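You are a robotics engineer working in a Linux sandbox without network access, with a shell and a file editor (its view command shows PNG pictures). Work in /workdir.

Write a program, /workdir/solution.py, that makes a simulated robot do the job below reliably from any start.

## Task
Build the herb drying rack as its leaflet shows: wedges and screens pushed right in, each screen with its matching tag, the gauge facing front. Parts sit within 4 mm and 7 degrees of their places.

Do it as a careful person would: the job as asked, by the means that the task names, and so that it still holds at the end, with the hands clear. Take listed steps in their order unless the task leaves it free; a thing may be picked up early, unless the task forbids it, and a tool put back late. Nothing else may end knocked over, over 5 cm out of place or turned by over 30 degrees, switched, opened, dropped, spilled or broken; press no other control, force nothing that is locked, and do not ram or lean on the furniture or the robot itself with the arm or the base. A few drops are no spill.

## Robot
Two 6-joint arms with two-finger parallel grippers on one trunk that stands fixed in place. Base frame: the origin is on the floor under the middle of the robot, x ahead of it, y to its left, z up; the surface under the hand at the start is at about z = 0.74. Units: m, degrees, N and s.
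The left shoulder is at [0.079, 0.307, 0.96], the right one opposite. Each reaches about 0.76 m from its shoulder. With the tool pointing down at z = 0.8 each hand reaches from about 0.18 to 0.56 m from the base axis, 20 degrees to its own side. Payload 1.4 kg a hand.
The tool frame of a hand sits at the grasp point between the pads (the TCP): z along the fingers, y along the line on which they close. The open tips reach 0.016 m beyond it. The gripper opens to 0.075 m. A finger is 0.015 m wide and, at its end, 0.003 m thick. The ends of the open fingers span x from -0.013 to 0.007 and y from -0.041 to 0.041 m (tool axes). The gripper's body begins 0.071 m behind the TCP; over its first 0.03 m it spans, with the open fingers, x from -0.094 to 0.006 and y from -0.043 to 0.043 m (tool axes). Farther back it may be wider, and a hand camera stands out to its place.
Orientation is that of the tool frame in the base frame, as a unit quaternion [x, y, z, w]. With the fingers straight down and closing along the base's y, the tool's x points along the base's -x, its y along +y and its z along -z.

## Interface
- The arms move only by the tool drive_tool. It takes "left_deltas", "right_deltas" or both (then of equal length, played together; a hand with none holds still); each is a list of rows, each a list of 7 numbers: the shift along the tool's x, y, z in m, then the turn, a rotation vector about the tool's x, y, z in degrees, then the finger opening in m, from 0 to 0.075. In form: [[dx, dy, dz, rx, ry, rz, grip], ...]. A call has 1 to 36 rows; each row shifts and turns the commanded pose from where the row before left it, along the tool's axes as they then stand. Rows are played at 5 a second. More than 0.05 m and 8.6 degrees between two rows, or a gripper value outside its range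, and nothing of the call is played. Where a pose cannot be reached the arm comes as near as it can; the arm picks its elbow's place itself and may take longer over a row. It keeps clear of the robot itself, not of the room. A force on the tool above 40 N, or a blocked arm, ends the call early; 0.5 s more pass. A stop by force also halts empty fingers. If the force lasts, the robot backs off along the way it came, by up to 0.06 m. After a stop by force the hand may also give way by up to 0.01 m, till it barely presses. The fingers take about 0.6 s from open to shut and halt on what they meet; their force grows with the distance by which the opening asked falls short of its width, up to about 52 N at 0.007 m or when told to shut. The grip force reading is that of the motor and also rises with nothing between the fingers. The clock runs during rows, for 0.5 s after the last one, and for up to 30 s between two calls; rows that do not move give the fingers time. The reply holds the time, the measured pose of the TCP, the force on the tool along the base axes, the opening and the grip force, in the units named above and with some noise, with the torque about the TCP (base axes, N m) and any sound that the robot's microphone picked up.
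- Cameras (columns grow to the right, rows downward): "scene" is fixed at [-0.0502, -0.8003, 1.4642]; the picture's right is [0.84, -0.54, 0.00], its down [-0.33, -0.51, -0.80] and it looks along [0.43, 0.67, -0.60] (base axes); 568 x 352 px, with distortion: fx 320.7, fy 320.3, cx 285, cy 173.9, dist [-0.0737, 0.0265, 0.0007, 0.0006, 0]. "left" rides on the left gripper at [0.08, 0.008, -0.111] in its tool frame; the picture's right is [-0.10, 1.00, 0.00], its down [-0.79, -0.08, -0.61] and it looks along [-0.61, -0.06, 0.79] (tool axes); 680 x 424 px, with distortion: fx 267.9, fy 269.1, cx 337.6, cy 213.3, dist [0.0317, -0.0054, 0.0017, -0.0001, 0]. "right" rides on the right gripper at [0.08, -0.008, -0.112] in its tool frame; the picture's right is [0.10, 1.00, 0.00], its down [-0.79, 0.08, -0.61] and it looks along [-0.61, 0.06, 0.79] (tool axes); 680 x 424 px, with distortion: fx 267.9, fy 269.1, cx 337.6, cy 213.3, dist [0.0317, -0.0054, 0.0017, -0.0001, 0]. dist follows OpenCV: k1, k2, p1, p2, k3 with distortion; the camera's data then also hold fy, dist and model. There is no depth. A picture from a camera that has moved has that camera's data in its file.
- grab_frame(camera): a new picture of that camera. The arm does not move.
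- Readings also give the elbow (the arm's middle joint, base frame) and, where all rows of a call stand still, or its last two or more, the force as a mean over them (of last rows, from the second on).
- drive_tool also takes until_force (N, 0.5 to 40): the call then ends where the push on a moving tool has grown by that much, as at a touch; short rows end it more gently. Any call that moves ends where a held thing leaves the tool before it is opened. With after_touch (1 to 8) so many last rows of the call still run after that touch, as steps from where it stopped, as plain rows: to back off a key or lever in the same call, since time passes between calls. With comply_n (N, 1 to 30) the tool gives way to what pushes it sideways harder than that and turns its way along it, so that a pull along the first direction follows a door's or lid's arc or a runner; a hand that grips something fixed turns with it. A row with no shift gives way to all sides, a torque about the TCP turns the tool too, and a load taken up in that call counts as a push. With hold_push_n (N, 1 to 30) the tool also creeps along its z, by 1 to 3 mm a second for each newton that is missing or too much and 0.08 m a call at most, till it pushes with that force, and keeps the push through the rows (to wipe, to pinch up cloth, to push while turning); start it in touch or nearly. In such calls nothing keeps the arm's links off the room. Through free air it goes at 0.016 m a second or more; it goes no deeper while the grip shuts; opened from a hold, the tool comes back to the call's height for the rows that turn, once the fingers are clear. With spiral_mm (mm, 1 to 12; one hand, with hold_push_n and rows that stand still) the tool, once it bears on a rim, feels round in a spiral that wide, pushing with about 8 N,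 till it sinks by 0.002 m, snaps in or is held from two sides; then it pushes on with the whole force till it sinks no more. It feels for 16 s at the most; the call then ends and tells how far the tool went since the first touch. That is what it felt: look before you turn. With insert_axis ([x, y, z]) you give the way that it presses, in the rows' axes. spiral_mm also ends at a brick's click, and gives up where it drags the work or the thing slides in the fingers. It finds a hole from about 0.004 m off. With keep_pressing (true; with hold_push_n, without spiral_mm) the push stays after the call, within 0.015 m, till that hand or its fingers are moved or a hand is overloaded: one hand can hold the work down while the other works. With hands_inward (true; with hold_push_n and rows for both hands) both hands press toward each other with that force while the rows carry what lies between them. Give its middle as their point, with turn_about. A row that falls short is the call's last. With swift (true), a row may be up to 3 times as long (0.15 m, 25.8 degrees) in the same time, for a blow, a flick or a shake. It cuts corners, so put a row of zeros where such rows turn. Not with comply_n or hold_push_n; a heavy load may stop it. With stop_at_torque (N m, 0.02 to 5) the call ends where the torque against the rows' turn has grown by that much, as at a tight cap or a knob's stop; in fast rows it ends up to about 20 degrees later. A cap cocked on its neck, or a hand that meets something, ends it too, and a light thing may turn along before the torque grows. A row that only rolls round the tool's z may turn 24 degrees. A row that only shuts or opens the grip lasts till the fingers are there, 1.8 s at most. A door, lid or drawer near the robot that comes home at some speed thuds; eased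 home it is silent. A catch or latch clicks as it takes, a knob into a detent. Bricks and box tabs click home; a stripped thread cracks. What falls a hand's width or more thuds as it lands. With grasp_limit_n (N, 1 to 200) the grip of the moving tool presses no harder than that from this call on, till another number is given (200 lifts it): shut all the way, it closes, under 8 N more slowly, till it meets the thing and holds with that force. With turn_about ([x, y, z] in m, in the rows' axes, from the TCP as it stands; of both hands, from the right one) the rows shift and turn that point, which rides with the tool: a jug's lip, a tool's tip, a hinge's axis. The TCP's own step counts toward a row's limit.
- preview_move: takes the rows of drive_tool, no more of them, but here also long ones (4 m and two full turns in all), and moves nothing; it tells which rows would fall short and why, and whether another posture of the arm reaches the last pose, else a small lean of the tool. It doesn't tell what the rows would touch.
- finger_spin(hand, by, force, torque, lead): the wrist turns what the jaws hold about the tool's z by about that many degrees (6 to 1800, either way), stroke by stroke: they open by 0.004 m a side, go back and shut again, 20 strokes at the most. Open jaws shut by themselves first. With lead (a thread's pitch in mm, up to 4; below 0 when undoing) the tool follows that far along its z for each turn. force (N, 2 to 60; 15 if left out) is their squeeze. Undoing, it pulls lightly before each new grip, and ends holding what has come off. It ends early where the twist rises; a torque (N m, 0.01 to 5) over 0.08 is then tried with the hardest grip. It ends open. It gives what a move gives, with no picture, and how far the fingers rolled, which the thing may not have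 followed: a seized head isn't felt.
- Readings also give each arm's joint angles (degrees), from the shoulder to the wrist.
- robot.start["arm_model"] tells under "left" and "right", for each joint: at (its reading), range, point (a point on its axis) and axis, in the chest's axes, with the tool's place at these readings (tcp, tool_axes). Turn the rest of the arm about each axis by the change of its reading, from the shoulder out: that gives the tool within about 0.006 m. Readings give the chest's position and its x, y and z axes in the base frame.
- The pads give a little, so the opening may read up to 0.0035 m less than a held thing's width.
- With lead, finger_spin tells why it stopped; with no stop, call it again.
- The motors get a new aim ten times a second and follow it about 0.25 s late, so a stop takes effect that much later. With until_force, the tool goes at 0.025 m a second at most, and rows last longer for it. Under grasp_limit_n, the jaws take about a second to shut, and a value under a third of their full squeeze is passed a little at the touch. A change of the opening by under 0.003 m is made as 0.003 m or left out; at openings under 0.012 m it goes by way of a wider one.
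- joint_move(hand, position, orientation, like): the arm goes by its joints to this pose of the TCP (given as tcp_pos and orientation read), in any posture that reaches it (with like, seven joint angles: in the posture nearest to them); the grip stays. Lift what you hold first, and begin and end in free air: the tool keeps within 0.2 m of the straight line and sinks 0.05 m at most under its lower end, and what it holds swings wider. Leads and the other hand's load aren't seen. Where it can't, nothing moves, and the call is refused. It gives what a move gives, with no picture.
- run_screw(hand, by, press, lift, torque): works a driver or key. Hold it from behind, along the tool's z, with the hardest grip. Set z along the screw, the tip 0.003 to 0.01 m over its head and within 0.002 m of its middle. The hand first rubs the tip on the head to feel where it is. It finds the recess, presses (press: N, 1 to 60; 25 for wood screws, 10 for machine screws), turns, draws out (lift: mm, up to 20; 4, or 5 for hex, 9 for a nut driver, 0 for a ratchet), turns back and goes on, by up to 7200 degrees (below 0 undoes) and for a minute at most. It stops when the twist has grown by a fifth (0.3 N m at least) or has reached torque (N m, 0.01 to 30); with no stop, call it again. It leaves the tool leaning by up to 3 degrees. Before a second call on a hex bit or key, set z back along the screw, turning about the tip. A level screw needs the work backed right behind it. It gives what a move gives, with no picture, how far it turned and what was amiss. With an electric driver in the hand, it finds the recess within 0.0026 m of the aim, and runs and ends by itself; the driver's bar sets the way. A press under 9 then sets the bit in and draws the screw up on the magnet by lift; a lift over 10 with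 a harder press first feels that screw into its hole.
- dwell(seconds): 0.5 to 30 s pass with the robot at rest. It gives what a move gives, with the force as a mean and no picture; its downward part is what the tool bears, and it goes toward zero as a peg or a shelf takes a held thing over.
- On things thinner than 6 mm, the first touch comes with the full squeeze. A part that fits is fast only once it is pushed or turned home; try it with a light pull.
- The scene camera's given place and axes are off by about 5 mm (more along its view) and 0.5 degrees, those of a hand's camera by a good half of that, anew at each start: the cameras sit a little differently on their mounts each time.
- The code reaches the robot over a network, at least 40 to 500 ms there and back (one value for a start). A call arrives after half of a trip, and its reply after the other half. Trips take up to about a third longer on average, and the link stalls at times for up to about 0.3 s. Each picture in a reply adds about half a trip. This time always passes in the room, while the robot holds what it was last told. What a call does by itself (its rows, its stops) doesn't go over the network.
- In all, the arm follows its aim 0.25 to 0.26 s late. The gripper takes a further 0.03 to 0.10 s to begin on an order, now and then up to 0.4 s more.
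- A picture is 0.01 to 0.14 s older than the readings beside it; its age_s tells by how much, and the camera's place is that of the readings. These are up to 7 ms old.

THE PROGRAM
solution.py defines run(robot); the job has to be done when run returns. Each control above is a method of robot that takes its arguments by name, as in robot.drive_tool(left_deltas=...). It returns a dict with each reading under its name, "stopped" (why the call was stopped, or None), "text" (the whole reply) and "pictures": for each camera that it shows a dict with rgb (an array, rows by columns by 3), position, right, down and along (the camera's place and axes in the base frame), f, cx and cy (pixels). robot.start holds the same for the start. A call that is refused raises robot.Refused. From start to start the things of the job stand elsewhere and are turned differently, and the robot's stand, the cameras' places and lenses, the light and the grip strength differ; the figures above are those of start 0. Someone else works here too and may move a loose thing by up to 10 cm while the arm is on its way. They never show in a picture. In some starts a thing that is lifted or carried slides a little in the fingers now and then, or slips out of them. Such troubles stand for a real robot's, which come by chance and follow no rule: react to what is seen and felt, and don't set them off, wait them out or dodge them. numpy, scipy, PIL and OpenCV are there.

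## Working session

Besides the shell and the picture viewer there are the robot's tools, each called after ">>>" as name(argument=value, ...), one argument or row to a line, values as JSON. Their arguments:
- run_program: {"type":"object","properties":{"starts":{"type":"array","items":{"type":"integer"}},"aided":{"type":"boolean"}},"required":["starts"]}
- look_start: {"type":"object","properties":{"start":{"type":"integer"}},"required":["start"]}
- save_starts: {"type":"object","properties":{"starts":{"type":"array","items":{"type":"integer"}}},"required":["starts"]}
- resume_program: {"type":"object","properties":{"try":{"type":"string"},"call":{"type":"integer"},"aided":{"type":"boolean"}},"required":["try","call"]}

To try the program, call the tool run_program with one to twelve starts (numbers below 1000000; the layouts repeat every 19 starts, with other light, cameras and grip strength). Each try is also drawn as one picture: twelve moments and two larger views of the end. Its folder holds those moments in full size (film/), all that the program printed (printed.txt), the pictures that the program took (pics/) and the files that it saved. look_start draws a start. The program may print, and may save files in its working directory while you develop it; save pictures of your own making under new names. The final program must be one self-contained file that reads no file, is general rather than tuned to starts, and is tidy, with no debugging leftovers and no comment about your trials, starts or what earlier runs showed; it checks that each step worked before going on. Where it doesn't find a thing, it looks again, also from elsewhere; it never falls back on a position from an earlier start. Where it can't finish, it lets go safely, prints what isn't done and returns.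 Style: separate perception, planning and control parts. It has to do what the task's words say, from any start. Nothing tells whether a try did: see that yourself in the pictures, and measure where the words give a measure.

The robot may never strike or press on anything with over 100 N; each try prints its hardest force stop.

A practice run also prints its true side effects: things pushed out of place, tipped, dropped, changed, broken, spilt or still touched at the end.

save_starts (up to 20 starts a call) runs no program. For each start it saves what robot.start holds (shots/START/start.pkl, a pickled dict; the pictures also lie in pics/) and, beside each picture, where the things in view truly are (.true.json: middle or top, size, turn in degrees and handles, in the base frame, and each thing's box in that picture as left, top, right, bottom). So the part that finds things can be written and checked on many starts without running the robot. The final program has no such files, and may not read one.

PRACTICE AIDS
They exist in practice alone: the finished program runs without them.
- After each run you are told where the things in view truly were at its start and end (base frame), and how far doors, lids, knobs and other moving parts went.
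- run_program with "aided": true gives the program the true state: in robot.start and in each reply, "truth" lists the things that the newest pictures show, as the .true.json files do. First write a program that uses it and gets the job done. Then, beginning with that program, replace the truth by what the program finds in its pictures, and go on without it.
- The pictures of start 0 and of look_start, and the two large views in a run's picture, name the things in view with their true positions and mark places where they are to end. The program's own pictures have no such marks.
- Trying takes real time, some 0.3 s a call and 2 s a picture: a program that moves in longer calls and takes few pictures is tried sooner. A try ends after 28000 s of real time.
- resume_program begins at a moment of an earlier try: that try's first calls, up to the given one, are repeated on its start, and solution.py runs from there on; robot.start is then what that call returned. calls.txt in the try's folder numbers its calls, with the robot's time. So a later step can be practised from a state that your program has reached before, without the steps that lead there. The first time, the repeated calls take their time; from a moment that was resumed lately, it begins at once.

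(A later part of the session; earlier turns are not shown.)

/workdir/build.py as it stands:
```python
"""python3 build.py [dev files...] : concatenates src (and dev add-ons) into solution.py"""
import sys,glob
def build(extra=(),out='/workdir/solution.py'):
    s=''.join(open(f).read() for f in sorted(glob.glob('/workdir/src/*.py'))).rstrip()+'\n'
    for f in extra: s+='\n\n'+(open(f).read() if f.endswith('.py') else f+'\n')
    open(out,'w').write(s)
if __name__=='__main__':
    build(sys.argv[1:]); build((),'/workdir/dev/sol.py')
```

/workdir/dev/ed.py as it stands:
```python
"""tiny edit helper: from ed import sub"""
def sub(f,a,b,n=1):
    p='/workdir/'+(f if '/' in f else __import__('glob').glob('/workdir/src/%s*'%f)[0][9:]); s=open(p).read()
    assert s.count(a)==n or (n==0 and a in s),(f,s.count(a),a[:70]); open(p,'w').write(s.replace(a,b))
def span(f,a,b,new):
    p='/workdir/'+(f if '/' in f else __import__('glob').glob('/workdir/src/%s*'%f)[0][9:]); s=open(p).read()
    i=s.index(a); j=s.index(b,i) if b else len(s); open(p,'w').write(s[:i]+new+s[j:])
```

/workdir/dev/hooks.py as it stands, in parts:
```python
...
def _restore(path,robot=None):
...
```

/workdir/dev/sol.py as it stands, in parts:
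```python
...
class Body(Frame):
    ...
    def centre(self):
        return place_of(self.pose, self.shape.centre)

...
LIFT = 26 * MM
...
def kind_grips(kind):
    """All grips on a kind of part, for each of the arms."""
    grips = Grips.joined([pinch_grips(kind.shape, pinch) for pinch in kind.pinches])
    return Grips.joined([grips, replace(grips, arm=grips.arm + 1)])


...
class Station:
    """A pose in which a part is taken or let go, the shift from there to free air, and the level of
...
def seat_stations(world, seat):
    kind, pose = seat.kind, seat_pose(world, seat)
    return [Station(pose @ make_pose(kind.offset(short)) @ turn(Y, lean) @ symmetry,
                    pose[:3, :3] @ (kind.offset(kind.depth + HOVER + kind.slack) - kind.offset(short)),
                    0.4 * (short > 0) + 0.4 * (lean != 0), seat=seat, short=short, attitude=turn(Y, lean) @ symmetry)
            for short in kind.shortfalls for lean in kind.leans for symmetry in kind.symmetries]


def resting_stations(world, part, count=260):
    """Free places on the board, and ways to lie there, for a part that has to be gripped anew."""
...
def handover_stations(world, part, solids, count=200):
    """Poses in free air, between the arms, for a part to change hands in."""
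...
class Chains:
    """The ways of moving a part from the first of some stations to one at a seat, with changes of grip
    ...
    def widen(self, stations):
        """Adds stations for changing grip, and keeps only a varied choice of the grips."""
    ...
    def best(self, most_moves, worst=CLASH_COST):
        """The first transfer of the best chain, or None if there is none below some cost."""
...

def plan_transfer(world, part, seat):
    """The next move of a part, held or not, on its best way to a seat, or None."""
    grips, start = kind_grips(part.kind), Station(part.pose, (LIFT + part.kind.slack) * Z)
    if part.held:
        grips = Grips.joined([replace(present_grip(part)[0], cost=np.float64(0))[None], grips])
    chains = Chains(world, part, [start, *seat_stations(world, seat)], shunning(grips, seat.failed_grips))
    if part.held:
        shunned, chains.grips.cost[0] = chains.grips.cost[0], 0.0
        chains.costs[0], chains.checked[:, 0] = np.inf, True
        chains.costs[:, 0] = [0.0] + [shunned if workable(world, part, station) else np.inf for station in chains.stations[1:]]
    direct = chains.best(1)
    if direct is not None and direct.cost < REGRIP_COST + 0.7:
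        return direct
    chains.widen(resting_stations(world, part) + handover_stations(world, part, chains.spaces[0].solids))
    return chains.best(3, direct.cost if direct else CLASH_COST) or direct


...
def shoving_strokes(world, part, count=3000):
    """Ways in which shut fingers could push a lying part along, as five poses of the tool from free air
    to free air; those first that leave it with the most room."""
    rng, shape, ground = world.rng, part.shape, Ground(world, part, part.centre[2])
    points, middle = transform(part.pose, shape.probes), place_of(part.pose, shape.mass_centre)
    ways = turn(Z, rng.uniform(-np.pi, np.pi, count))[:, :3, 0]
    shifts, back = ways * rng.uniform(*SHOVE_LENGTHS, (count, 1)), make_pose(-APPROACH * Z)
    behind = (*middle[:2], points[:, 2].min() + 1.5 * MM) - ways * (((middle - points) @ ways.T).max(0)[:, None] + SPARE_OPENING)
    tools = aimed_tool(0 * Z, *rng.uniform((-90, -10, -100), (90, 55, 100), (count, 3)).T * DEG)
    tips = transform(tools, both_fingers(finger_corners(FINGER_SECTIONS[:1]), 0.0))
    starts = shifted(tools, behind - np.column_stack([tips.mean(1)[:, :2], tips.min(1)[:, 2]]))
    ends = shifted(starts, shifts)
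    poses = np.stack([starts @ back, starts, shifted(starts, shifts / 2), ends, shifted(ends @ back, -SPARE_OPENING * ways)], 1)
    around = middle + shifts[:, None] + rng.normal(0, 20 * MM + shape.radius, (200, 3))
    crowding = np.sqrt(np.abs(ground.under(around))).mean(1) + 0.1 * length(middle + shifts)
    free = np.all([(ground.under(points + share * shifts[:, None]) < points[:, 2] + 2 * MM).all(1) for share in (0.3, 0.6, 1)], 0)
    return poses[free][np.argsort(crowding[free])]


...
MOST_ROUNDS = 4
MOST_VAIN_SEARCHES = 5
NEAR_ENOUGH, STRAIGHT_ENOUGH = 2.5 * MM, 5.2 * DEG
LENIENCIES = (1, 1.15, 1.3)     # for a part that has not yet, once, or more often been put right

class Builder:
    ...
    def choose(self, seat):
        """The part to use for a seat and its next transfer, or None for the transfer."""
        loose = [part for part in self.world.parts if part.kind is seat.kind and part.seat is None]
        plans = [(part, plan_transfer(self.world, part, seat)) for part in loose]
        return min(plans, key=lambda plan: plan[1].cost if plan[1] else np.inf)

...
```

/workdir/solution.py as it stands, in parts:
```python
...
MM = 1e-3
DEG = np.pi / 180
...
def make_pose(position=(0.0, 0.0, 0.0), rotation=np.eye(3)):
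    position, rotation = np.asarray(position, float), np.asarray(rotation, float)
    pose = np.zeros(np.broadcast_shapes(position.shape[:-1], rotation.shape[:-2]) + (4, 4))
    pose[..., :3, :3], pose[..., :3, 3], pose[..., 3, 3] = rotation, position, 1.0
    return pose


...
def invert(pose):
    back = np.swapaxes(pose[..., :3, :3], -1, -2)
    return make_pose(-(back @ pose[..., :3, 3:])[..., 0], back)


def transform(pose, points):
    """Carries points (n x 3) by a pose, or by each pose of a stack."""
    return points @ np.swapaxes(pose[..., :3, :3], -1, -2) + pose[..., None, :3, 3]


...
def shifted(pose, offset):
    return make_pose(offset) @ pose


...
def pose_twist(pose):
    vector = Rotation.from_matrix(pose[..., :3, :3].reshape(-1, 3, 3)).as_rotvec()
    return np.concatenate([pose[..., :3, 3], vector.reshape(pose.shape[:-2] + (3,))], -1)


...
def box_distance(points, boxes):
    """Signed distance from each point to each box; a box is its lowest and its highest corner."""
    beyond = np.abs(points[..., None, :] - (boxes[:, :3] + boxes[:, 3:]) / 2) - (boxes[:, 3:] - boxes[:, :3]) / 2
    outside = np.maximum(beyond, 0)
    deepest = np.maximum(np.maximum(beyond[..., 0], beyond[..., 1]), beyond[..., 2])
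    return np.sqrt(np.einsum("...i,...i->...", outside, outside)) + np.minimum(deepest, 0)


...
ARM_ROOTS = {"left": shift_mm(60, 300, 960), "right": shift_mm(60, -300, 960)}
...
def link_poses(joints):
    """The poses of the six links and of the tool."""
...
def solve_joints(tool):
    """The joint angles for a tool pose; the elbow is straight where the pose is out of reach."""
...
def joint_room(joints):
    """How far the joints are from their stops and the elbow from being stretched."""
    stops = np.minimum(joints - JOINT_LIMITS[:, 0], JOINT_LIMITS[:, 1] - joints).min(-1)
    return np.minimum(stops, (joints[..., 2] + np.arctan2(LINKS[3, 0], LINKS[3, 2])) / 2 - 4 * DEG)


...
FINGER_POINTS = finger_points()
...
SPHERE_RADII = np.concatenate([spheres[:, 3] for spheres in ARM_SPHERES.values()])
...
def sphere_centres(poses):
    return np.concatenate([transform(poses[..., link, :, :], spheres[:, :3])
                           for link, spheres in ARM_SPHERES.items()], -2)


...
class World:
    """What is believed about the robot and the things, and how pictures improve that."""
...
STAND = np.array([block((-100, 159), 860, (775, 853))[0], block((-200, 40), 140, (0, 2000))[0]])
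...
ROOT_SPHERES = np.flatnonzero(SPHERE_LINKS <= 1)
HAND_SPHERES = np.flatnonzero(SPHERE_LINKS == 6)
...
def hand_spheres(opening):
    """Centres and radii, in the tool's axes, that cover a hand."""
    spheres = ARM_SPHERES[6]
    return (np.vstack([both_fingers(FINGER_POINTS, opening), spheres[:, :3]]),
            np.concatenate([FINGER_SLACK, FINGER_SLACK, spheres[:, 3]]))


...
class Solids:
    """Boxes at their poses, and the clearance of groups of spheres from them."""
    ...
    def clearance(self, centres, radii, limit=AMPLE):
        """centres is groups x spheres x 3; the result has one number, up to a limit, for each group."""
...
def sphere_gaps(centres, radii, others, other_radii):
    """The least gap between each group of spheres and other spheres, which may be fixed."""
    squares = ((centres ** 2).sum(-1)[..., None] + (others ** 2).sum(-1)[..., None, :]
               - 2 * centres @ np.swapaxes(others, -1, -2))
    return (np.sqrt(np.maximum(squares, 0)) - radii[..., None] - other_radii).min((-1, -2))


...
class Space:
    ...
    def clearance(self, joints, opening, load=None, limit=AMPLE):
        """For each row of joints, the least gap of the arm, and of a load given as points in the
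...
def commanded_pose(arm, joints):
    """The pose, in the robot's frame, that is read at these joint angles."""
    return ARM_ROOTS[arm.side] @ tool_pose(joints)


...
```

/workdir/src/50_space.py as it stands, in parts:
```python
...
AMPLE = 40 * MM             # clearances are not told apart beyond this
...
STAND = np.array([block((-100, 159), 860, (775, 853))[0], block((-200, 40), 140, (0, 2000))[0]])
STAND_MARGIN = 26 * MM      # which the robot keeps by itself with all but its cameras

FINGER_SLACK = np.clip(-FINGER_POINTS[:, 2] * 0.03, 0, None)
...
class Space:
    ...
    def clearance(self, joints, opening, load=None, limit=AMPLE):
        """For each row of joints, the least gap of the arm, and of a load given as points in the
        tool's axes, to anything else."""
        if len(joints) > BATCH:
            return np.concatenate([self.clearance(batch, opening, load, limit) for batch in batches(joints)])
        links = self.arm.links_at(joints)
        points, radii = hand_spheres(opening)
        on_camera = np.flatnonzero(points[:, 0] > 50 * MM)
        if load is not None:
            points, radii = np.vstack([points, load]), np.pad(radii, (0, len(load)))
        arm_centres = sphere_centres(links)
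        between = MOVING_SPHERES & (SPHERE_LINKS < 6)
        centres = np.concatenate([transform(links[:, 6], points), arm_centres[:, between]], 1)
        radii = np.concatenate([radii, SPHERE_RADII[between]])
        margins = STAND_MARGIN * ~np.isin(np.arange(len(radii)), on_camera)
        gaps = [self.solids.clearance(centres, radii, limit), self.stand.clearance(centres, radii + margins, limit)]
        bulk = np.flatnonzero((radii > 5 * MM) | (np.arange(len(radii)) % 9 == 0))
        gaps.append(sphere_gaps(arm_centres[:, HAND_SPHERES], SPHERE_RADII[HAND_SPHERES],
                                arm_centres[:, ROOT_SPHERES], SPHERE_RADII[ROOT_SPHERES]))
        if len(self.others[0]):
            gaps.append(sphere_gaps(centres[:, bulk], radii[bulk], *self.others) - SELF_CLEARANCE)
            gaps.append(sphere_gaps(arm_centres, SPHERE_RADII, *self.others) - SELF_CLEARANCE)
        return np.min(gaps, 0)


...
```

```bash
cd /workdir/dev; export OMP_NUM_THREADS=1 OPENBLAS_NUM_THREADS=1; cat > k3.py <<'E'
from rp import *
import rp,time
_D=rp._D; _D.save=False
for ck in sys.argv[1:]:
    rig=rp._restore('/workdir/runs/'+ck); w=rig.world
    seat=[s for s in w.seats if s.part is None and s.kind.name=='wedge'][-1]
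    p=min([p for p in w.parts if p.name=='wedge' and p.seat is None],key=lambda p:p.centre[2])
    out=[]
    for seed in range(14):
        w.rng=np.random.default_rng(seed); t=time.time()
        ch=Chains(w,p,[Station(p.pose,LIFT*Z),*seat_stations(w,seat)],kind_grips(p.kind)); ch.best(1)
        ch.widen(resting_stations(w,p)+handover_stations(w,p,ch.spaces[0].solids))
        a=ch.best(3); b=ch.best(4); out.append('%s/%s'%(a and round(a.cost,1),b and round(b.cost,1)))
    print(ck,*out)
E
python3 k3.py 049_start118/ck_04_c231.pkl 045_start99/ck_04_c252.pkl 2>&1 | grep -v "^ *[0-9]* c[0-9]"; cat ../src/60_control.py
```

```text
049_start118/ck_04_c231.pkl 5.1/5.1 None/None None/None None/10.7 None/None None/6.0 5.0/5.0 None/None None/None None/6.0 None/None None/6.4 None/None None/None
045_start99/ck_04_c252.pkl 4.9/4.9 None/None None/None None/10.6 None/None None/6.0 4.9/4.9 None/None None/None None/5.9 None/None None/6.4 None/None None/None
# ==================================================================================================
# Control.  The joints act like springs between their commands and their angles, so a load is carried
# and a push is made by commanding the joints ahead of where they are meant to be.
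# ==================================================================================================

JOINT_STIFFNESS = np.array([80, 80, 80, 10, 10, 10])        # newton metres for each radian
LARGEST_TRIM = 11 * MM, 3 * DEG
TRIM_GAINS = (0.8, 0.55, 0.45, 0.4, 0.4, 0.4, 0.4, 0.4)
LARGEST_TRAIL = 20 * MM
NO_FORCE_LIMIT = 200
ROWS_PER_CALL = 36
FASTEST_ROW = 35 * MM
FASTEST_LOADED_ROW = 20 * MM
LARGEST_ROW_TURN = 7 * DEG


class Setback(Exception):
    """A step did not go as planned; it may be tried again."""


def commanded_pose(arm, joints):
    """The pose, in the robot's frame, that is read at these joint angles."""
    return ARM_ROOTS[arm.side] @ tool_pose(joints)


def pushing_lead(arm, joints, point, force):
    """How far commands must be ahead for a point in the tool's axes to push with a force in the board's."""
    links, force = link_poses(joints), force @ arm.parent.pose[:3, :3]
    moment = np.cross(place_of(links[..., 6, :, :], point), force)
    twists = joint_twists(links)
    return (twists[..., :3] @ force + (twists[..., 3:] @ moment[..., None])[..., 0]) / JOINT_STIFFNESS


def limited(trim, joints):
    """A trim of the commands, scaled down if it would move the tool too far."""
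    return trim / max(1, *np.divide(gap_between(tool_pose(joints), tool_pose(joints + trim)), LARGEST_TRIM))


def paced(poses, gaps, fastest):
    """The indices that thin closely spaced poses to rows, which are the shorter the less clearance there is."""
    shifts, angles = gap_between(poses[:-1], poses[1:])
    travelled = np.cumsum(shifts + 0.1 * angles)
    near = np.array([gaps[max(0, i - 8):i + 10].min() for i in range(len(shifts))])
    steps = np.clip(np.minimum(0.8 * near, 6 * MM + 0.6 * np.minimum(travelled, travelled[-1] - travelled)), 4 * MM, fastest)
    indices, filled = [], 0.0
    for index, share in enumerate(np.maximum((shifts + 0.1 * angles) / steps, angles / LARGEST_ROW_TURN)):
        if filled + share > 1 and filled > 0:
            indices.append(index)
            filled = 0.0
        filled += share
    return [*indices, len(poses) - 1]


class Orders:
    """What an arm was last told: the joint angles that it is meant to have, by how much its commands
    are ahead of them, the share of that which makes up for friction, and the opening.  After a stop,
    or after many small rows, the commanded pose is in doubt till it has been set anew."""

    def __init__(self, joints):
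        self.opening, self.in_doubt = FULL_OPENING, False
        self.restart(joints)

    def restart(self, joints):
        self.aim, self.lead, self.trim = joints, np.zeros(6), np.zeros(6)


class Rig:
    """The robot's controls, kept in step with the estimate."""

    def __init__(self, robot, world):
        self.robot, self.world = robot, world
        self.orders = {arm: Orders(arm.joints) for arm in world.arms}
        self.angles = {arm: robot.start[arm.side + "_joint angles"] for arm in world.arms}

    def _take(self, reply):
        for arm in self.world.arms:
            if arm.side + "_tcp_pos" in reply:
                self.world.estimate.arm_moved(arm, read_joints(reply, arm.side))
                arm.opening, self.angles[arm] = max(reply[arm.side + "_grip_width"], 0.0), reply[arm.side + "_joint angles"]

    def drive(self, arm, aims, leads, still=0, **options):
        """Plays rows of joint angles and leads, followed by some rows that stand still."""
        orders = self.orders[arm]
        poses = [commanded_pose(arm, orders.aim + orders.lead)]
        for pose in commanded_pose(arm, aims + leads):
            shift, angle = gap_between(poses[-1], pose)
            count = 1 + int(max(shift / FASTEST_ROW, angle / LARGEST_ROW_TURN) / 1.15)
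            poses.extend(blend(poses[-1], pose, np.arange(1, count + 1) / count))
        poses = np.array(poses + poses[-1:] * still)
        twists = pose_twist(invert(poses[:-1]) @ poses[1:]) / (1, 1, 1, DEG, DEG, DEG)
        rows = [[*twist, orders.opening] for twist in twists.round(6).tolist()]
        for first in range(0, len(rows), ROWS_PER_CALL):
            try:
                reply = self.robot.drive_tool(**{arm.side + "_deltas": rows[first:first + ROWS_PER_CALL]}, **options)
            except self.robot.Refused as refusal:
                reply = {"stopped": f"refused, {refusal}"}
            self._take(reply)
            trouble = reply["stopped"] or ("out of reach" in reply["text"] and "out of reach")
            if trouble:
                for each in self.world.arms:
                    self.orders[each].restart(each.joints)
                    self.orders[each].in_doubt = True
                raise Setback(f"the {arm.side} arm was stopped: {trouble}")
        orders.aim, orders.lead = aims[-1], leads[-1]

    def renew_command(self, arm):
        orders = self.orders[arm]
        pose, orders.in_doubt = commanded_pose(arm, orders.aim + orders.lead), False
        with suppress(self.robot.Refused):
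            self._take(self.robot.joint_move(hand=arm.side, position=pose[:3, 3].tolist(), like=list(map(float, self.angles[arm])),
                                             orientation=Rotation.from_matrix(pose[:3, :3]).as_quat().tolist()))

    def pause(self):
        self._take(self.robot.dwell(seconds=1.0))

    def set_fingers(self, arm, opening):
        orders, opening = self.orders[arm], float(np.clip(opening, 0, FULL_OPENING))
        if abs(opening - orders.opening) > 0.5 * MM:
            orders.opening = opening
            self.drive(arm, orders.aim[None], orders.lead[None], 2)

    def shut_fingers(self, arm, force=NO_FORCE_LIMIT):
        orders = self.orders[arm]
        orders.opening = 0.0
        self.drive(arm, orders.aim[None], orders.lead[None], 4, grasp_limit_n=force)

    def carrying_lead(self, arm, joints):
        part = self.world.load_of(arm)
        if part is None:
            return np.zeros_like(joints)
        return pushing_lead(arm, joints, place_of(part.value, part.shape.mass_centre), part.kind.weight * Z)

    def follow(self, arm, tools, push=None, still=0):
        """Takes the tool through true poses, one for each row.  A push, given as a point in the tool's
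        axes and a force, builds up on the way."""
        orders, aims = self.orders[arm], arm.joints_for(tools)
        if joint_room(aims).min() < min(joint_room(orders.aim), 0) - 2 * DEG:
            raise Setback(f"the {arm.side} arm can't reach that far")
        lead = orders.trim + self.carrying_lead(arm, aims[-1]) + (pushing_lead(arm, aims[-1], *push) if push else 0)
        self.drive(arm, aims, np.linspace(orders.lead, lead, len(aims) + 1)[1:], still)

    def glide(self, arm, tool, push=None, step=4 * MM, rows=1, still=0):
        """Moves the tool straight to a true pose, in at least some number of rows."""
        start = arm.links_at(self.orders[arm].aim)[6]
        shift, angle = gap_between(start, tool)
        count = max(rows, 1 + int(max(shift / step, angle / (LARGEST_ROW_TURN / 2))))
        self.follow(arm, blend(start, tool, np.arange(1, count + 1) / count), push, still)

    def settle(self, arm, tool, points, tolerance, free_way=0 * Z):
        """Goes to a pose, and trims the commands till points that ride with the tool are near their
        places.  Along a free way they need be only a third as near."""
        orders = self.orders[arm]
        self.glide(arm, tool)
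        for gain in TRIM_GAINS:
            errors = transform(arm.pose, points) - transform(tool, points)
            if length(errors - 2 / 3 * np.outer(errors @ free_way, free_way)).max() < tolerance:
                return
            orders.trim = limited(orders.trim + gain * (orders.aim - arm.joints), orders.aim)
            self.glide(arm, tool)
        if length(transform(arm.pose, points) - transform(tool, points)).max() > tolerance + 5 * MM:
            raise Setback(f"the {arm.side} hand doesn't get to its place")

    def stir(self, arm, tool, push, radius):
        """Keeps up a push while the tool circles across it, ever wider and then back to the middle."""
        radii = radius * np.interp(np.arange(36), (0, 29, 35), (0.2, 1, 0))
        angles = np.arange(36) * 40 * DEG + self.world.rng.uniform(0, 2 * np.pi)
        offsets = np.column_stack([np.cos(angles), np.sin(angles), 0 * angles]) @ aligning(Z, unit(push[1])).T
        self.follow(arm, shifted(tool, radii[:, None] * offsets), push)

    def relax(self, arm):
        """Takes the commands back to where the joints are, so that the hand stays put when it lets go."""
        orders = self.orders[arm]
        orders.trim, orders.in_doubt = np.zeros(6), True
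        self.drive(arm, np.linspace(orders.aim, arm.joints, 4)[1:], np.linspace(orders.lead, orders.trim, 4)[1:])

    def try_travel(self, arm, goal):
        """Goes to a posture if there is a free way to it as things stand."""
        path, orders = plan_path(self.world, arm, goal, arm.opening), self.orders[arm]
        if path is not None:
            if orders.in_doubt:
                self.renew_command(arm)
            fastest = FASTEST_LOADED_ROW if self.world.load_of(arm) else FASTEST_ROW
            aims = path[0][paced(tool_pose(path[0]), path[1], fastest)]
            orders.trim = np.zeros(6)
            self.drive(arm, aims, self.carrying_lead(arm, aims), 1)
            if gap_between(tool_pose(arm.joints), tool_pose(goal))[0] > LARGEST_TRAIL:
                orders.restart(arm.joints)
                orders.in_doubt = True
                raise Setback(f"the {arm.side} arm has not arrived")
        return path is not None

    def try_park(self, arm, postures=NO_POSTURES):
        postures = np.vstack([postures, self.world.other_arm(arm).joints])
        return any(self.try_travel(arm, goal) for goal in parking_postures(self.world, arm, postures)[:3])

    def park(self, arm, postures=NO_POSTURES):
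        """Takes an arm out of the way of some postures of the other one, which goes first if it has this one shut in."""
        if not (self.try_park(arm, postures) or (self.try_park(self.world.other_arm(arm)) and self.try_park(arm, postures))):
            self.back_out(arm)
            raise Setback(f"the {arm.side} arm can't make way")

    def back_out(self, arm):
        """Draws a hand a little way back along its fingers, if that gives it more room."""
        tools = np.array([arm.pose, arm.pose @ make_pose(-AMPLE * Z)])
        here, there = Space(self.world, arm).clearance(arm.joints_for(tools), arm.opening)
        if there > here:
            self.glide(arm, tools[1])

    def rise(self, arm):
        if arm.pose[2, 3] < 100 * MM:
            self.park(arm, NO_POSTURES)

    def travel(self, arm, goal, later=()):
        """Goes to a posture.  The other arm, if it holds nothing, makes way for it and for postures to
        be taken later."""
        postures, other = np.vstack([goal, *later]), self.world.other_arm(arm)
        idle = self.world.load_of(other) is None
        if (idle and Space(self.world, arm).apart(postures) < TRAVEL_CLEARANCE) or not self.try_travel(arm, goal):
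            if idle:
                self.park(other, postures)
            if not self.try_travel(arm, goal):
                raise Setback(f"there is no free way for the {arm.side} arm")

    def picture(self, arm):
        return self.world.picture(arm, self.robot.grab_frame(camera=arm.side)["pictures"][arm.side]["rgb"])
```

```bash
cd /workdir; python3 - <<'E'
s=open('dev/plain_v2.py').read().split('def run(robot)')[0]
s+='''
def run(robot):
    world=World(robot.start); arm=world.arms[1]
    here=commanded_pose(arm,arm.joints); stand=Solids([(np.eye(4),STAND)])
    first=True
    for yaw,pitch,z,op in ((164.5,-10,.762,23),(164.5,-15,.762,23),(164.5,-5,.758,23),(164.5,-25,.762,23),(180,-10,.762,23),(140,-10,.762,23),(164.5,-10,.762,10),(164.5,-10,.788,13)):
        R=Rotation.from_euler('ZYX',[yaw,pitch,180],degrees=True).as_matrix()
        out=[]
        for x in np.arange(215,180,-2):
            T=make_pose(np.array([x*MM,-0.323,z]),R)
            poses=np.array([here,T@make_pose(-0.13*Z),T@make_pose(-0.024*Z),T])
            poses[1,0,3]+=0.03
            rows=[[*t,op*MM] for t in (pose_twist(invert(poses[:-1])@poses[1:])/(1,1,1,DEG,DEG,DEG)).round(6).tolist()]
            r=robot.preview_move(right_deltas=rows)
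            pts,rad=hand_spheres(op*MM); cam=pts[:,0]>50*MM; c=transform(poses[2:],pts)
            b=stand.clearance(c[:,~cam],rad[~cam],0.1)
            bad='short' in r['text'] and 'no row' not in r['text'].lower()
            if first or bad: print(r['text'][:400]); first=False
            out.append('%d:%.1f,%.1f%s'%(x,*(b/MM),'X'*bad))
            if bad: break
        print(yaw,pitch,z,op,*out[-3:])
'''
open('solution.py','w').write(s)
E
```

```text
(no output)
```

>>> run_program(
  starts=[15],
  aided=true,
)

```text
start 15: the program ran to its end; ended at 24 s after 107 calls; force stops 0; side effects: none; picture: runs/056_start15/film.png
truly, at the start (base frame, m): side frame middle [0.494, 0.367, 0.872], turned -90.0 degrees; side frame middle [0.493, 0.315, 0.872], turned 90.0 degrees; top bar middle [0.357, -0.456, 0.76], turned -82.0 degrees; wedge key middle [0.264, -0.427, 0.764], turned 171.0 degrees; humidity gauge middle [0.48, -0.419, 0.788], turned -90.0 degrees; nettle screen middle [0.323, -0.228, 0.76], turned -90.0 degrees; nettle tag middle [0.288, 0.311, 0.771], turned -90.0 degrees; calendula screen middle [0.485, 0.181, 0.76], turned -90.0 degrees; calendula tag middle [0.289, 0.373, 0.771], turned -90.0 degrees; lavender screen middle [0.325, 0.182, 0.76], turned -90.0 degrees; lavender tag middle [0.358, 0.311, 0.771], turned -90.0 degrees; chamomile screen middle [0.483, -0.229, 0.76], turned -90.0 degrees; chamomile tag middle [0.359, 0.373, 0.771], turned -90.0 degrees; teal work board middle [0.402, -0.023, 0.757], turned -90.0 degrees; rack base middle [0.477, -0.024, 0.765], turned -90.0 degrees
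truly, at the end (base frame, m): side frame middle [0.494, 0.367, 0.872], turned -90.0 degrees; side frame middle [0.493, 0.315, 0.872], turned 90.0 degrees; top bar middle [0.357, -0.456, 0.76], turned -82.0 degrees; wedge key middle [0.264, -0.427, 0.764], turned 171.0 degrees; humidity gauge middle [0.48, -0.419, 0.788], turned -90.0 degrees; nettle screen middle [0.323, -0.228, 0.76], turned -90.0 degrees; nettle tag middle [0.288, 0.311, 0.771], turned -90.0 degrees; calendula screen middle [0.485, 0.181, 0.76], turned -90.0 degrees; calendula tag middle [0.289, 0.373, 0.771], turned -90.0 degrees; lavender screen middle [0.325, 0.182, 0.76], turned -90.0 degrees; lavender tag middle [0.358, 0.311, 0.771], turned -90.0 degrees; chamomile screen middle [0.483, -0.229, 0.76], turned -90.0 degrees; chamomile tag middle [0.359, 0.373, 0.771], turned -90.0 degrees; teal work board middle [0.402, -0.023, 0.757], turned -90.0 degrees; rack base middle [0.477, -0.024, 0.765], turned -90.0 degrees
every row is in reach
right hand would fall short: row 2 (row 2: the arm would meet the robot's body; short by 0.017 m and 0.0 degrees; another posture of the arm reaches the last pose)
164.5 -10 0.762 23 193:25.3,24.0 191:23.3,22.0 189:21.3,20.0X
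164.5 -15 0.762 23 185:18.1,16.9 183:16.1,14.9 181:14.2,13.0
right hand would fall short: row 2, 3 (row 2: the arm would meet the robot's body; short by 0.038 m and 0.0 degrees; another posture of the arm reaches the last pose)
164.5 -5 0.758 23 203:32.5,21.5 201:30.5,21.2 199:28.5,21.0X
164.5 -25 0.762 23 185:19.6,18.1 183:17.6,16.2 181:15.7,14.3
right hand would fall short: row 2 (row 2: the arm would meet the robot's body; short by 0.02 m and 0.0 degrees; another posture of the arm reaches the last pose)
180 -10 0.762 23 189:24.8,24.6 187:22.8,22.6 185:20.9,20.6X
right hand would fall short: row 3 (row 3: the arm would meet the robot's body; short by 0.005 m and 0.0 degrees; no clear posture reaches the last pose from here; it does with the tool turned by [-11.0, 10.0, 3.0] degrees about the base axes)
140 -10 0.762 23 205:25.9,22.5 203:23.9,20.5 201:21.9,18.5X
right hand would fall short: row 2 (row 2: the arm would meet the robot's body; short by 0.017 m and 0.0 degrees; another posture of the arm reaches the last pose)
164.5 -10 0.762 10 193:27.0,25.7 191:25.0,23.7 189:23.0,21.7X
right hand would fall short: row 2, 3 (row 2: the arm would meet the robot's body; short by 0.005 m and 0.0 degrees; another posture of the arm reaches the last pose)
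164.5 -10 0.788 13 201:34.3,30.3 199:32.3,28.3 197:30.3,26.3X
```

```bash
cd /workdir; python3 - <<'E'
s=open('dev/plain_v2.py').read().split('def run(robot)')[0]
s+='''
def run(robot):
    world=World(robot.start); arm=world.arms[1]; rng=np.random.default_rng(1)
    here=commanded_pose(arm,arm.joints); stand=Solids([(np.eye(4),STAND)]); res=[]
    while len(res)<400:
        yaw,pitch,roll=rng.uniform((90,-50,150),(270,10,210)); op=rng.uniform(0,50)
        T=make_pose(rng.uniform((.17,-.46,.758),(.23,-.05,.80)),Rotation.from_euler('ZYX',[yaw,pitch,roll],degrees=True).as_matrix())
        pts,rad=hand_spheres(op*MM); cam=pts[:,0]>50*MM; fin=np.arange(len(pts))<2*len(FINGER_POINTS); c=transform(T[None],pts)
        f,b,k=(stand.clearance(c[:,m],rad[m],0.1)[0] for m in (fin,~fin&~cam,cam))
        if not(6*MM<f<26*MM and b>26*MM and k>1*MM): continue
        poses=np.array([here,shifted(T,np.array([.09,0,.06])),T])
        q=solve_joints(invert(ARM_ROOTS['right'])@poses[1:]); ac=sphere_centres(ARM_ROOTS['right']@link_poses(q))
        if joint_room(q).min()<3*DEG or sphere_gaps(ac[:, HAND_SPHERES], SPHERE_RADII[HAND_SPHERES],ac[:, ROOT_SPHERES], SPHERE_RADII[ROOT_SPHERES]).min()<0.001: continue
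        rows=[[*t,op*MM] for t in (pose_twist(invert(poses[:-1])@poses[1:])/(1,1,1,DEG,DEG,DEG)).round(6).tolist()]
        r=robot.preview_move(right_deltas=rows); bad='short' in r['text']
        i=(box_distance(c[0,fin],STAND).min(1)-rad[fin]).argmin()
        res.append((f/MM,bad,pts[fin][i][2]/MM))
        if bad and f>12*MM: print('f %.1f b %.1f k %.1f'%(f/MM,b/MM,k/MM),np.round(pts[fin][i]/MM),np.round([yaw,pitch,roll]),np.round(T[:3,3],3),r['text'][28:100])
    res=np.array(res)
    for lo in range(6,26,2): m=(res[:,0]>=lo)&(res[:,0]<lo+2); print(lo,m.sum(),res[m,1].sum())
'''
open('solution.py','w').write(s)
E
```

```text
(no output)
```

>>> run_program(
  starts=[15],
  aided=true,
)

```text
start 15: the program ran to its end; ended at 91 s after 400 calls; force stops 0; side effects: none; picture: runs/057_start15/film.png
truly, at the start (base frame, m): side frame middle [0.494, 0.367, 0.872], turned -90.0 degrees; side frame middle [0.493, 0.315, 0.872], turned 90.0 degrees; top bar middle [0.357, -0.456, 0.76], turned -82.0 degrees; wedge key middle [0.264, -0.427, 0.764], turned 171.0 degrees; humidity gauge middle [0.48, -0.419, 0.788], turned -90.0 degrees; nettle screen middle [0.323, -0.228, 0.76], turned -90.0 degrees; nettle tag middle [0.288, 0.311, 0.771], turned -90.0 degrees; calendula screen middle [0.485, 0.181, 0.76], turned -90.0 degrees; calendula tag middle [0.289, 0.373, 0.771], turned -90.0 degrees; lavender screen middle [0.325, 0.182, 0.76], turned -90.0 degrees; lavender tag middle [0.358, 0.311, 0.771], turned -90.0 degrees; chamomile screen middle [0.483, -0.229, 0.76], turned -90.0 degrees; chamomile tag middle [0.359, 0.373, 0.771], turned -90.0 degrees; teal work board middle [0.402, -0.023, 0.757], turned -90.0 degrees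; rack base middle [0.477, -0.024, 0.765], turned -90.0 degrees
truly, at the end (base frame, m): side frame middle [0.494, 0.367, 0.872], turned -90.0 degrees; side frame middle [0.493, 0.315, 0.872], turned 90.0 degrees; top bar middle [0.357, -0.456, 0.76], turned -82.0 degrees; wedge key middle [0.264, -0.427, 0.764], turned 171.0 degrees; humidity gauge middle [0.48, -0.419, 0.788], turned -90.0 degrees; nettle screen middle [0.323, -0.228, 0.76], turned -90.0 degrees; nettle tag middle [0.288, 0.311, 0.771], turned -90.0 degrees; calendula screen middle [0.485, 0.181, 0.76], turned -90.0 degrees; calendula tag middle [0.289, 0.373, 0.771], turned -90.0 degrees; lavender screen middle [0.325, 0.182, 0.76], turned -90.0 degrees; lavender tag middle [0.358, 0.311, 0.771], turned -90.0 degrees; chamomile screen middle [0.483, -0.229, 0.76], turned -90.0 degrees; chamomile tag middle [0.359, 0.373, 0.771], turned -90.0 degrees; teal work board middle [0.402, -0.023, 0.757], turned -90.0 degrees; rack base middle [0.477, -0.024, 0.765], turned -90.0 degrees
.006 m and
f 24.2 b 33.4 k 81.5 [  7. -11.  16.] [118. -44. 184.] [ 0.201 -0.2    0.788]  row 2 (row 2: the arm would meet the robot's body; short by 0.004 m and
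f 20.5 b 38.5 k 96.9 [  7. -21.  16.] [ 93. -26. 203.] [ 0.206 -0.117  0.788]  row 2 (row 2: the arm would meet the robot's body; short by 0.005 m and
f 22.2 b 30.9 k 69.9 [ 7.  7. 16.] [261. -12. 154.] [ 0.194 -0.198  0.777]  row 2 (row 2: the arm would meet the robot's body; short by 0.015 m and
f 12.5 b 34.5 k 48.1 [  7. -26.  16.] [118.  -1. 200.] [ 0.201 -0.318  0.792]  row 2 (row 2: the arm would meet the robot's body; short by 0.006 m and
f 14.5 b 58.0 k 76.1 [ 7. 17. 16.] [226. -25. 152.] [ 0.196 -0.206  0.794]  row 2 (row 2: the arm would meet the robot's body; short by 0.005 m and
f 14.9 b 36.5 k 61.0 [ 7. -7. 16.] [129. -27. 197.] [ 0.189 -0.107  0.777]  row 2 (row 2: the arm would meet the robot's body; short by 0.009 m and
f 21.9 b 26.7 k 55.3 [  7.  40. -61.] [265.   8. 163.] [ 0.205 -0.068  0.784]  row 2 (row 2: the arm would meet the robot's body; short by 0.008 m and
f 19.5 b 27.7 k 74.4 [ 7.  4. 16.] [258. -24. 156.] [ 0.19  -0.306  0.779]  row 2 (row 2: the arm would meet the robot's body; short by 0.022 m and
f 13.1 b 28.2 k 45.2 [ 7.  7. -5.] [217. -42. 181.] [ 0.177 -0.415  0.762]  row 2 (row 2: the arm would meet the robot's body; short by 0.008 m and
f 16.2 b 43.9 k 82.6 [ 7. 15. 16.] [216. -44. 187.] [ 0.197 -0.389  0.798]  row 2 (row 2: the arm would meet the robot's body; short by 0.003 m and
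f 12.4 b 39.5 k 69.8 [ 7.  4. 16.] [207. -47. 193.] [ 0.186 -0.413  0.789]  row 2 (row 2: the arm would meet the robot's body; short by 0.006 m and
f 17.7 b 43.1 k 56.5 [ 7.  5. 16.] [220. -19. 158.] [ 0.192 -0.386  0.784]  row 2 (row 2: the arm would meet the robot's body; short by 0.003 m and
f 17.6 b 28.2 k 58.4 [ 7. 10. 16.] [216. -14. 174.] [ 0.192 -0.289  0.791]  row 2 (row 2: the arm would meet the robot's body; short by 0.003 m and
f 13.9 b 26.5 k 65.2 [  7. -17.  12.] [113. -49. 188.] [ 0.193 -0.321  0.769]  row 2 (row 2: the arm would meet the robot's body; short by 0.009 m and
f 15.7 b 32.7 k 46.4 [  7. -25.   0.] [107.  -5. 205.] [ 0.197 -0.413  0.759]  row 2 (row 2: the arm would meet the robot's body; short by 0.003 m and
f 12.5 b 27.6 k 21.7 [  7. -46. -48.] [119.   9. 202.] [ 0.203 -0.141  0.782]  row 2 (row 2: the arm would meet the robot's body; short by 0.005 m and
6 36 19.0
8 19 8.0
10 34 9.0
12 38 12.0
14 39 6.0
16 31 7.0
18 43 4.0
20 46 5.0
22 56 6.0
24 58 2.0
```

```bash
cd /workdir; cp dev/plain_v2.py solution.py; python3 - <<'E'
import cv2,numpy as np,glob
ims=[]
for s in (305,310,311):
    fs=sorted(glob.glob('runs/055_start%d/pics/*.png'%s),key=lambda f:int(f.split('/')[-1].split('_')[0]))
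    row=[cv2.imread(f)[::-1,::-1] for f in fs[-9:-5]]
    ims.append(np.hstack([cv2.resize(i,None,fx=.7,fy=.7,interpolation=cv2.INTER_AREA) for i in row]))
cv2.imwrite('v/a.png',np.vstack(ims))
E
```

```text
(no output)
```

View /workdir/v/a.png

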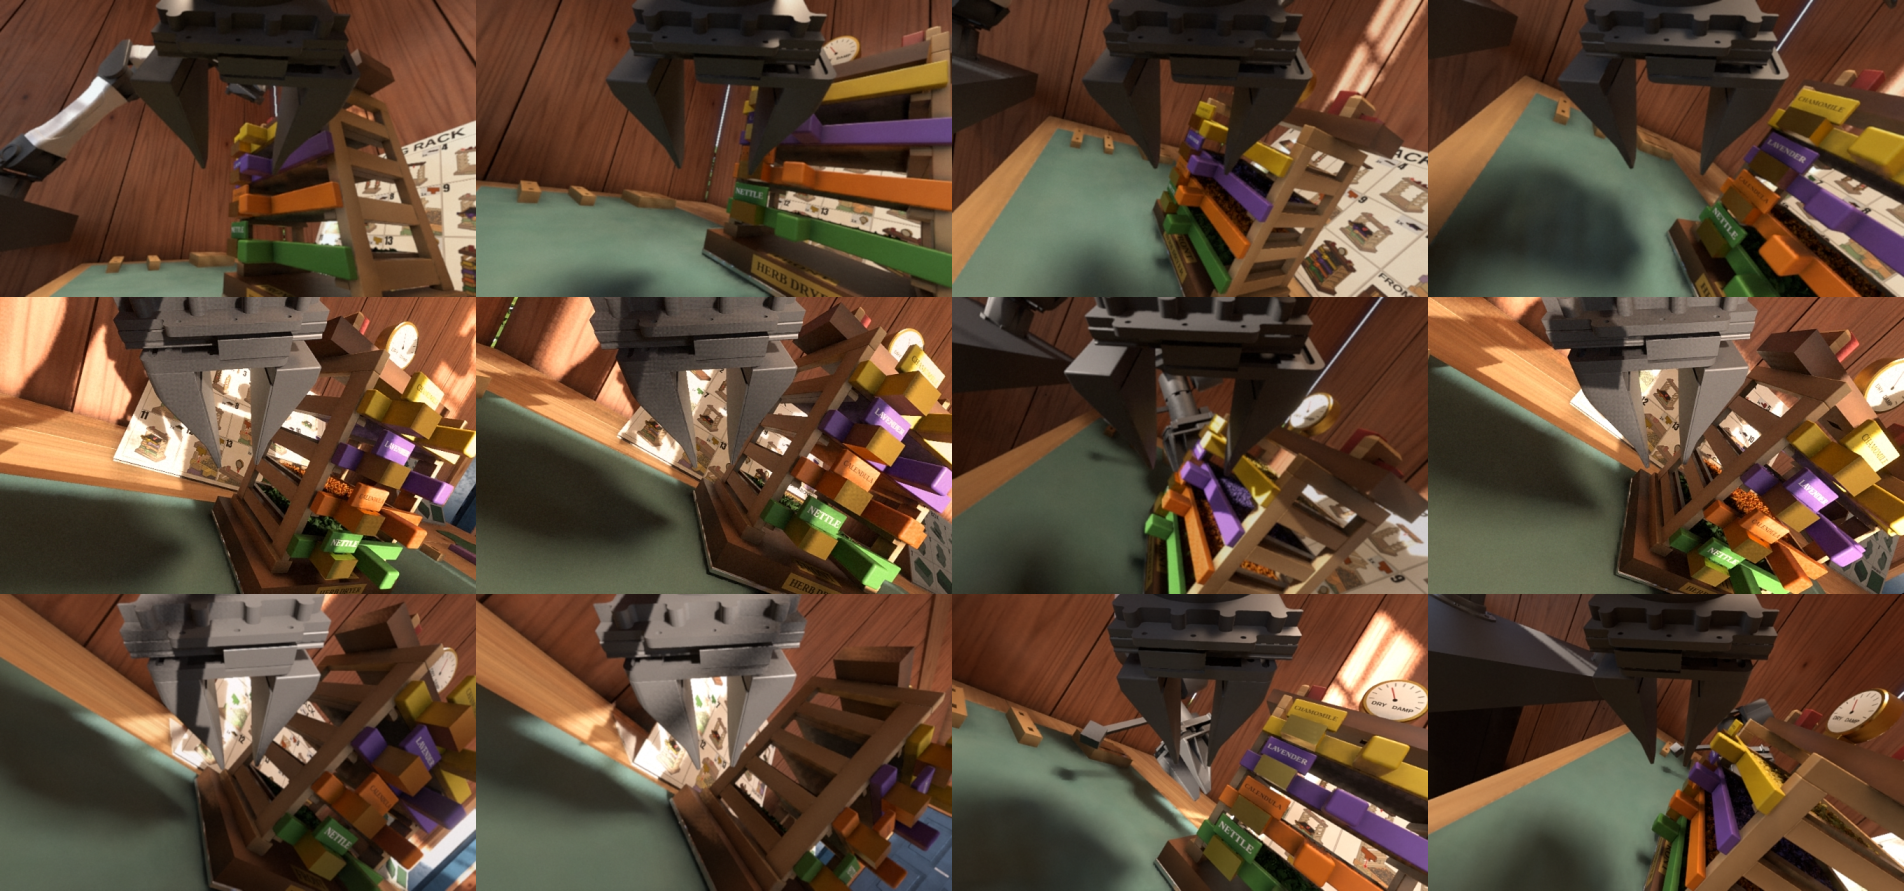

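```bash
cd /workdir; cp -r src dev/src_v2; sed -n 176,242p src/50_space.py; cd dev; cat > e1.py <<'E'
from ed import *
sub('50','''STAND_MARGIN = 26 * MM      # which the robot keeps by itself with all but its cameras
''','''STAND_MARGIN = 26 * MM      # which the robot keeps by itself; its cameras keep none, and its fingers less
FINGER_STAND_MARGIN = 20 * MM
''')
sub('50','''        margins = STAND_MARGIN * ~np.isin(np.arange(len(radii)), on_camera)
''','''        margins = np.full(len(radii), STAND_MARGIN)
        margins[:2 * len(FINGER_POINTS)], margins[on_camera] = FINGER_STAND_MARGIN, 0.0
''')
sub('52','''def plan_transfer(world, part, seat):''','''def plan_transfer(world, part, seat, most_moves=3):''')
sub('52','''chains.best(3, direct.cost''','''chains.best(most_moves, direct.cost''')
sub('52','''    to free air; those first that leave it with the most room."""''','''    to free air; those first that leave it with the most room.  None takes it towards the table's edge,
    which may be just in front of the board."""''')
sub('52','''    return poses[free][np.argsort(crowding[free])]''','''    free &= (shifts[:, 0] > 0) | (points[:, 0].min() + shifts[:, 0] > AMPLE - world.board.shape.bounds[0, 3])
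    return poses[free][np.argsort(crowding[free])]''')
sub('78','''MOST_VAIN_SEARCHES = 5
''','''MOST_VAIN_SEARCHES = 5
CHAIN_LENGTHS = (3,) * 5 + (4,) * 8     # allowed in one random search for a plan after another
''')
sub('78','''        plans = [(part, plan_transfer(self.world, part, seat)) for part in loose]
''','''        for most_moves in CHAIN_LENGTHS:
            plans = [(part, plan_transfer(self.world, part, seat, most_moves)) for part in loose]
            if any(transfer for _, transfer in plans):
                break
''')
E
PYTHONPATH=. python3 e1.py; cd ..; python3 build.py; grep -n "plan_transfer" dev/hooks.py dev/inject.py; grep -n "def both_fingers" -A6 src/30_arm.py
```

```text
def joint_line(start, end, spacing):
    count = 1 + int(length((end - start) * JOINT_LEVERS) / spacing)
    return np.linspace(start, end, count + 1)


def plan_path(world, arm, goal, opening, space=None):
    """Closely spaced joint rows from where an arm is to a goal, with the clearance at each, or None."""
    space, start, part, rng = space or Space(world, arm), arm.joints, world.load_of(arm), world.rng
    load = None if part is None else transform(part.value, part.shape.probes)
    ends, outline = np.array([start, goal]), HAND_OUTLINE if part is None else np.vstack([HAND_OUTLINE, load])
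    end_gaps, end_rooms = space.clearance(ends, opening, load), joint_room(ends)

    def allowed(joints):
        away = length((joints[:, None] - ends) * JOINT_LEVERS)
        needed = np.minimum((end_gaps - 0.7 * MM - 0.1 * np.minimum(away, 0.01) + 0.15 * np.maximum(away - 0.02, 0)).min(1),
                            TRAVEL_CLEARANCE)
        good = joint_room(joints) >= min(TRAVEL_ROOM, end_rooms.min() - 0.01 * DEG)
        poses = arm.links_at(np.vstack([joints, ends]))[:, 6]
        heights = transform(poses, outline)[..., 2].min(1)
        good &= heights[:-2] >= np.minimum((heights[-2:] - 4 * MM + 0.3 * np.maximum(away - 0.03, 0)).min(1), TRAVEL_HEIGHT)
        if part is not None and part.kind.level:
            uprights = (poses @ part.value)[:, 2, 2]
            good &= uprights[:-2] >= min(np.cos(STEEPEST_TRAY), uprights[-2:].min() - 0.02)
        if good.any():
            good[good] = space.clearance(joints[good], opening, load) >= needed[good]
        return good

    def blockage(i, j):
        line = joint_line(nodes[i], nodes[j], 6 * MM)
        for rows in (line[2::6], line):
            blocked = rows[~allowed(rows)]
            if len(blocked):
                return blocked[len(blocked) // 2] * JOINT_LEVERS
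        return None

    tools = arm.links_at(ends)[:, 6]
    escapes = np.array([shifted(tool, distance * way) for tool in tools for way in (Z, -X, -tool[:3, 2])
                        for distance in (0.02, 0.045, 0.08)])
    for count in (0, 60, 200, 400):
        fractions = np.clip(rng.uniform(-0.4, 1.4, count), 0, 1)
        scale = rng.choice([0.03, 0.07, 0.14, 0.24], (count, 1))
        vias = shifted(blend(*tools, fractions), scale * (rng.normal(0, 0.6, (count, 3)) + (-0.3, 0, 0.7)))
        vias[:, :3, :3] = turn(Z, rng.normal(0, 2 * scale[:, 0]))[:, :3, :3] @ vias[:, :3, :3]
        loose = start + fractions[:, None] * (goal - start) + 0.6 * scale * rng.normal(size=(count, 6)) / JOINT_LEVERS
        vias = np.vstack([arm.joints_for(escapes), arm.joints_for(vias), loose[::2]])
        nodes = np.vstack([ends, vias[allowed(vias)]])
        path = free_route(nodes * JOINT_LEVERS, blockage, 12 + count // 2)
        if path is not None:
            rows = np.vstack([start, *(joint_line(nodes[i], nodes[j], 3 * MM)[1:] for i, j in zip(path, path[1:]))])
            return rows, space.clearance(rows, opening, load)
    return None


def parking_postures(world, arm, postures):
    """Raised postures of an arm, those first that best keep out of the way of the other arm's postures."""
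    rng, count = world.rng, 200
    side = np.sign(ARM_ROOTS[arm.side][1, 3])
    places = rng.uniform((0.18, 0.1, 0.98), (0.36, 0.6, 1.15), (count, 3)) * (1, side, 1)
    tools = aimed_tool(places, side * rng.uniform(-20, 50, count) * DEG, rng.uniform(5, 60, count) * DEG)
    joints = arm.joints_for(world.robot.pose @ tools)
    good = joint_room(joints) > 2 * TRAVEL_ROOM
    good &= Space(world, arm, other_joints=postures).clearance(joints, arm.opening) > 0.7 * AMPLE
    others = world.other_arm(arm).links_at(postures)[:, 6, :3, 3]
    apart = length(transform(world.robot.pose, places[good])[:, None] - others).min(1)
    return joints[good][np.argsort(0.2 * length((joints[good] - arm.joints) * JOINT_LEVERS) - np.minimum(apart, 0.45))]


169:def both_fingers(points, opening):
170-    """Points of one finger, placed on both fingers at an opening."""
171-    one = points + opening / 2 * Y
172-    return np.vstack([one, one * (1, -1, 1)])
173-
174-
175-def aimed_tool(position, yaw=0.0, pitch=0.0, roll=0.0):
```

```bash
cd /workdir; for d in runs/04[5-9]_* runs/05[0125]_*; do n=${d##*start}; f=$d/log.txt; [ -f $f ] || f=$d/printed.txt; c=$(grep -o "no way was found to handle.*\|no free way.*\|can't make way\|out of reach\|doesn't get to its place\|has not arrived\|was not found" $f | sort | uniq -c | tr -s ' ' | tr '\n' ';'); [ -n "$c" ] && echo "L$((n%19)) ${d#runs/} $c"; done | sort -V | cut -c1-220; cd dev; export OMP_NUM_THREADS=1 OPENBLAS_NUM_THREADS=1; python3 k1.py 054_start148/ck_03_c156.pkl 049_start129/ck_04_c232.pkl 2>&1 | grep -v "^ *[0-9]* c[0-9]"
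```

```text
L0 052_start209  4 has not arrived; 1 no way was found to handle the side frame; 5 was not found;
L0 055_start304  1 doesn't get to its place;
L1 050_start210  1 doesn't get to its place; 2 has not arrived; 13 no way was found to handle the side frame;
L2 045_start97  14 no way was found to handle the nettle tag; 4 out of reach;
L2 047_start97  1 no way was found to handle the nettle tag;
L2 048_start97  1 no way was found to handle the nettle tag;
L2 049_start116  4 out of reach;
L2 055_start306  2 out of reach;
L4 045_start99  2 no way was found to handle the wedge; 2 out of reach;
L4 049_start118  2 no way was found to handle the wedge;
L4 050_start213  1 no way was found to handle the wedge;
L4 055_start308  5 no way was found to handle the wedge; 1 out of reach;
L5 045_start100  3 doesn't get to its place;
L5 049_start119  1 doesn't get to its place;
L7 050_start216  1 out of reach;
L8 045_start103  2 out of reach;
L8 050_start217  1 no free way for the right arm; 1 out of reach;
L10 045_start105  1 no free way for the right arm;
L13 045_start108  2 out of reach;
L14 049_start128  4 no way was found to handle the nettle tag; 2 out of reach;
L14 050_start223  4 out of reach;
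L15 049_start129  1 doesn't get to its place;
L15 055_start300  2 no way was found to handle the wedge; 5 was not found;
L16 055_start301  1 no free way for the left arm;
L17 050_start226  33 can't make way; 1 doesn't get to its place; 2 was not found;
L18 049_start132  8 out of reach;
L18 055_start303  2 out of reach;
054_start148/ck_03_c156.pkl (-191.3 -316.9 -5.3|-105.5 -0.0 90.1) robot (-402.8 22.0 -752.2|0.1 -0.0 0.0) in robot (210.7 -339.4 746.9|-105.6 -0.0 90.1)
 grips 14624 reach 109 clear 4 widths (array([13.]), array([4]))
   w13 grip 0.47 reach 0.00 gap 0.07 (-203.8 -301.0 9.1|164.5 -24.9 -180.0)
   w13 grip 0.52 reach 0.00 gap 0.02 (-203.7 -301.0 9.6|164.5 -14.9 -180.0)
   w13 grip 0.55 reach 0.00 gap 0.06 (-204.7 -300.8 9.4|164.5 -19.9 -180.0)
   w13 grip 0.60 reach 0.00 gap 0.07 (-205.6 -300.5 9.6|164.5 -14.9 -180.0)
   w13 grip 0.50 reach 0.10 gap inf (-216.1 -297.6 -1.3|164.6 85.1 -180.0)
   w13 grip 0.42 reach 0.27 gap inf (-213.2 -298.4 -2.3|-19.0 89.9 -3.5)
  seed 0 2.84 2s
  seed 1 2.67 2s
  seed 2 2.67 2s
049_start129/ck_04_c232.pkl (-191.0 -316.6 -5.1|-105.4 -0.1 90.2) robot (-402.7 23.2 -752.3|0.1 -0.0 -0.0) in robot (211.0 -340.3 747.2|-105.5 -0.1 90.2)
 grips 14624 reach 115 clear 4 widths (array([13.]), array([4]))
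   w13 grip 0.47 reach 0.00 gap 0.05 (-203.6 -300.7 9.3|164.6 -24.8 -179.9)
   w13 grip 0.52 reach 0.00 gap 0.01 (-203.4 -300.8 9.8|164.6 -14.8 -179.9)
   w13 grip 0.55 reach 0.00 gap 0.04 (-204.4 -300.5 9.6|164.6 -19.8 -179.9)
   w13 grip 0.60 reach 0.00 gap 0.05 (-205.3 -300.2 9.8|164.6 -14.8 -179.9)
   w13 grip 0.50 reach 0.13 gap inf (-215.9 -297.4 -1.2|165.4 85.2 -179.2)
   w13 grip 0.42 reach 0.30 gap inf (-212.9 -298.2 -2.2|-37.8 89.8 -22.4)
  seed 0 2.82 2s
  seed 1 2.66 2s
  seed 2 2.66 2s
```

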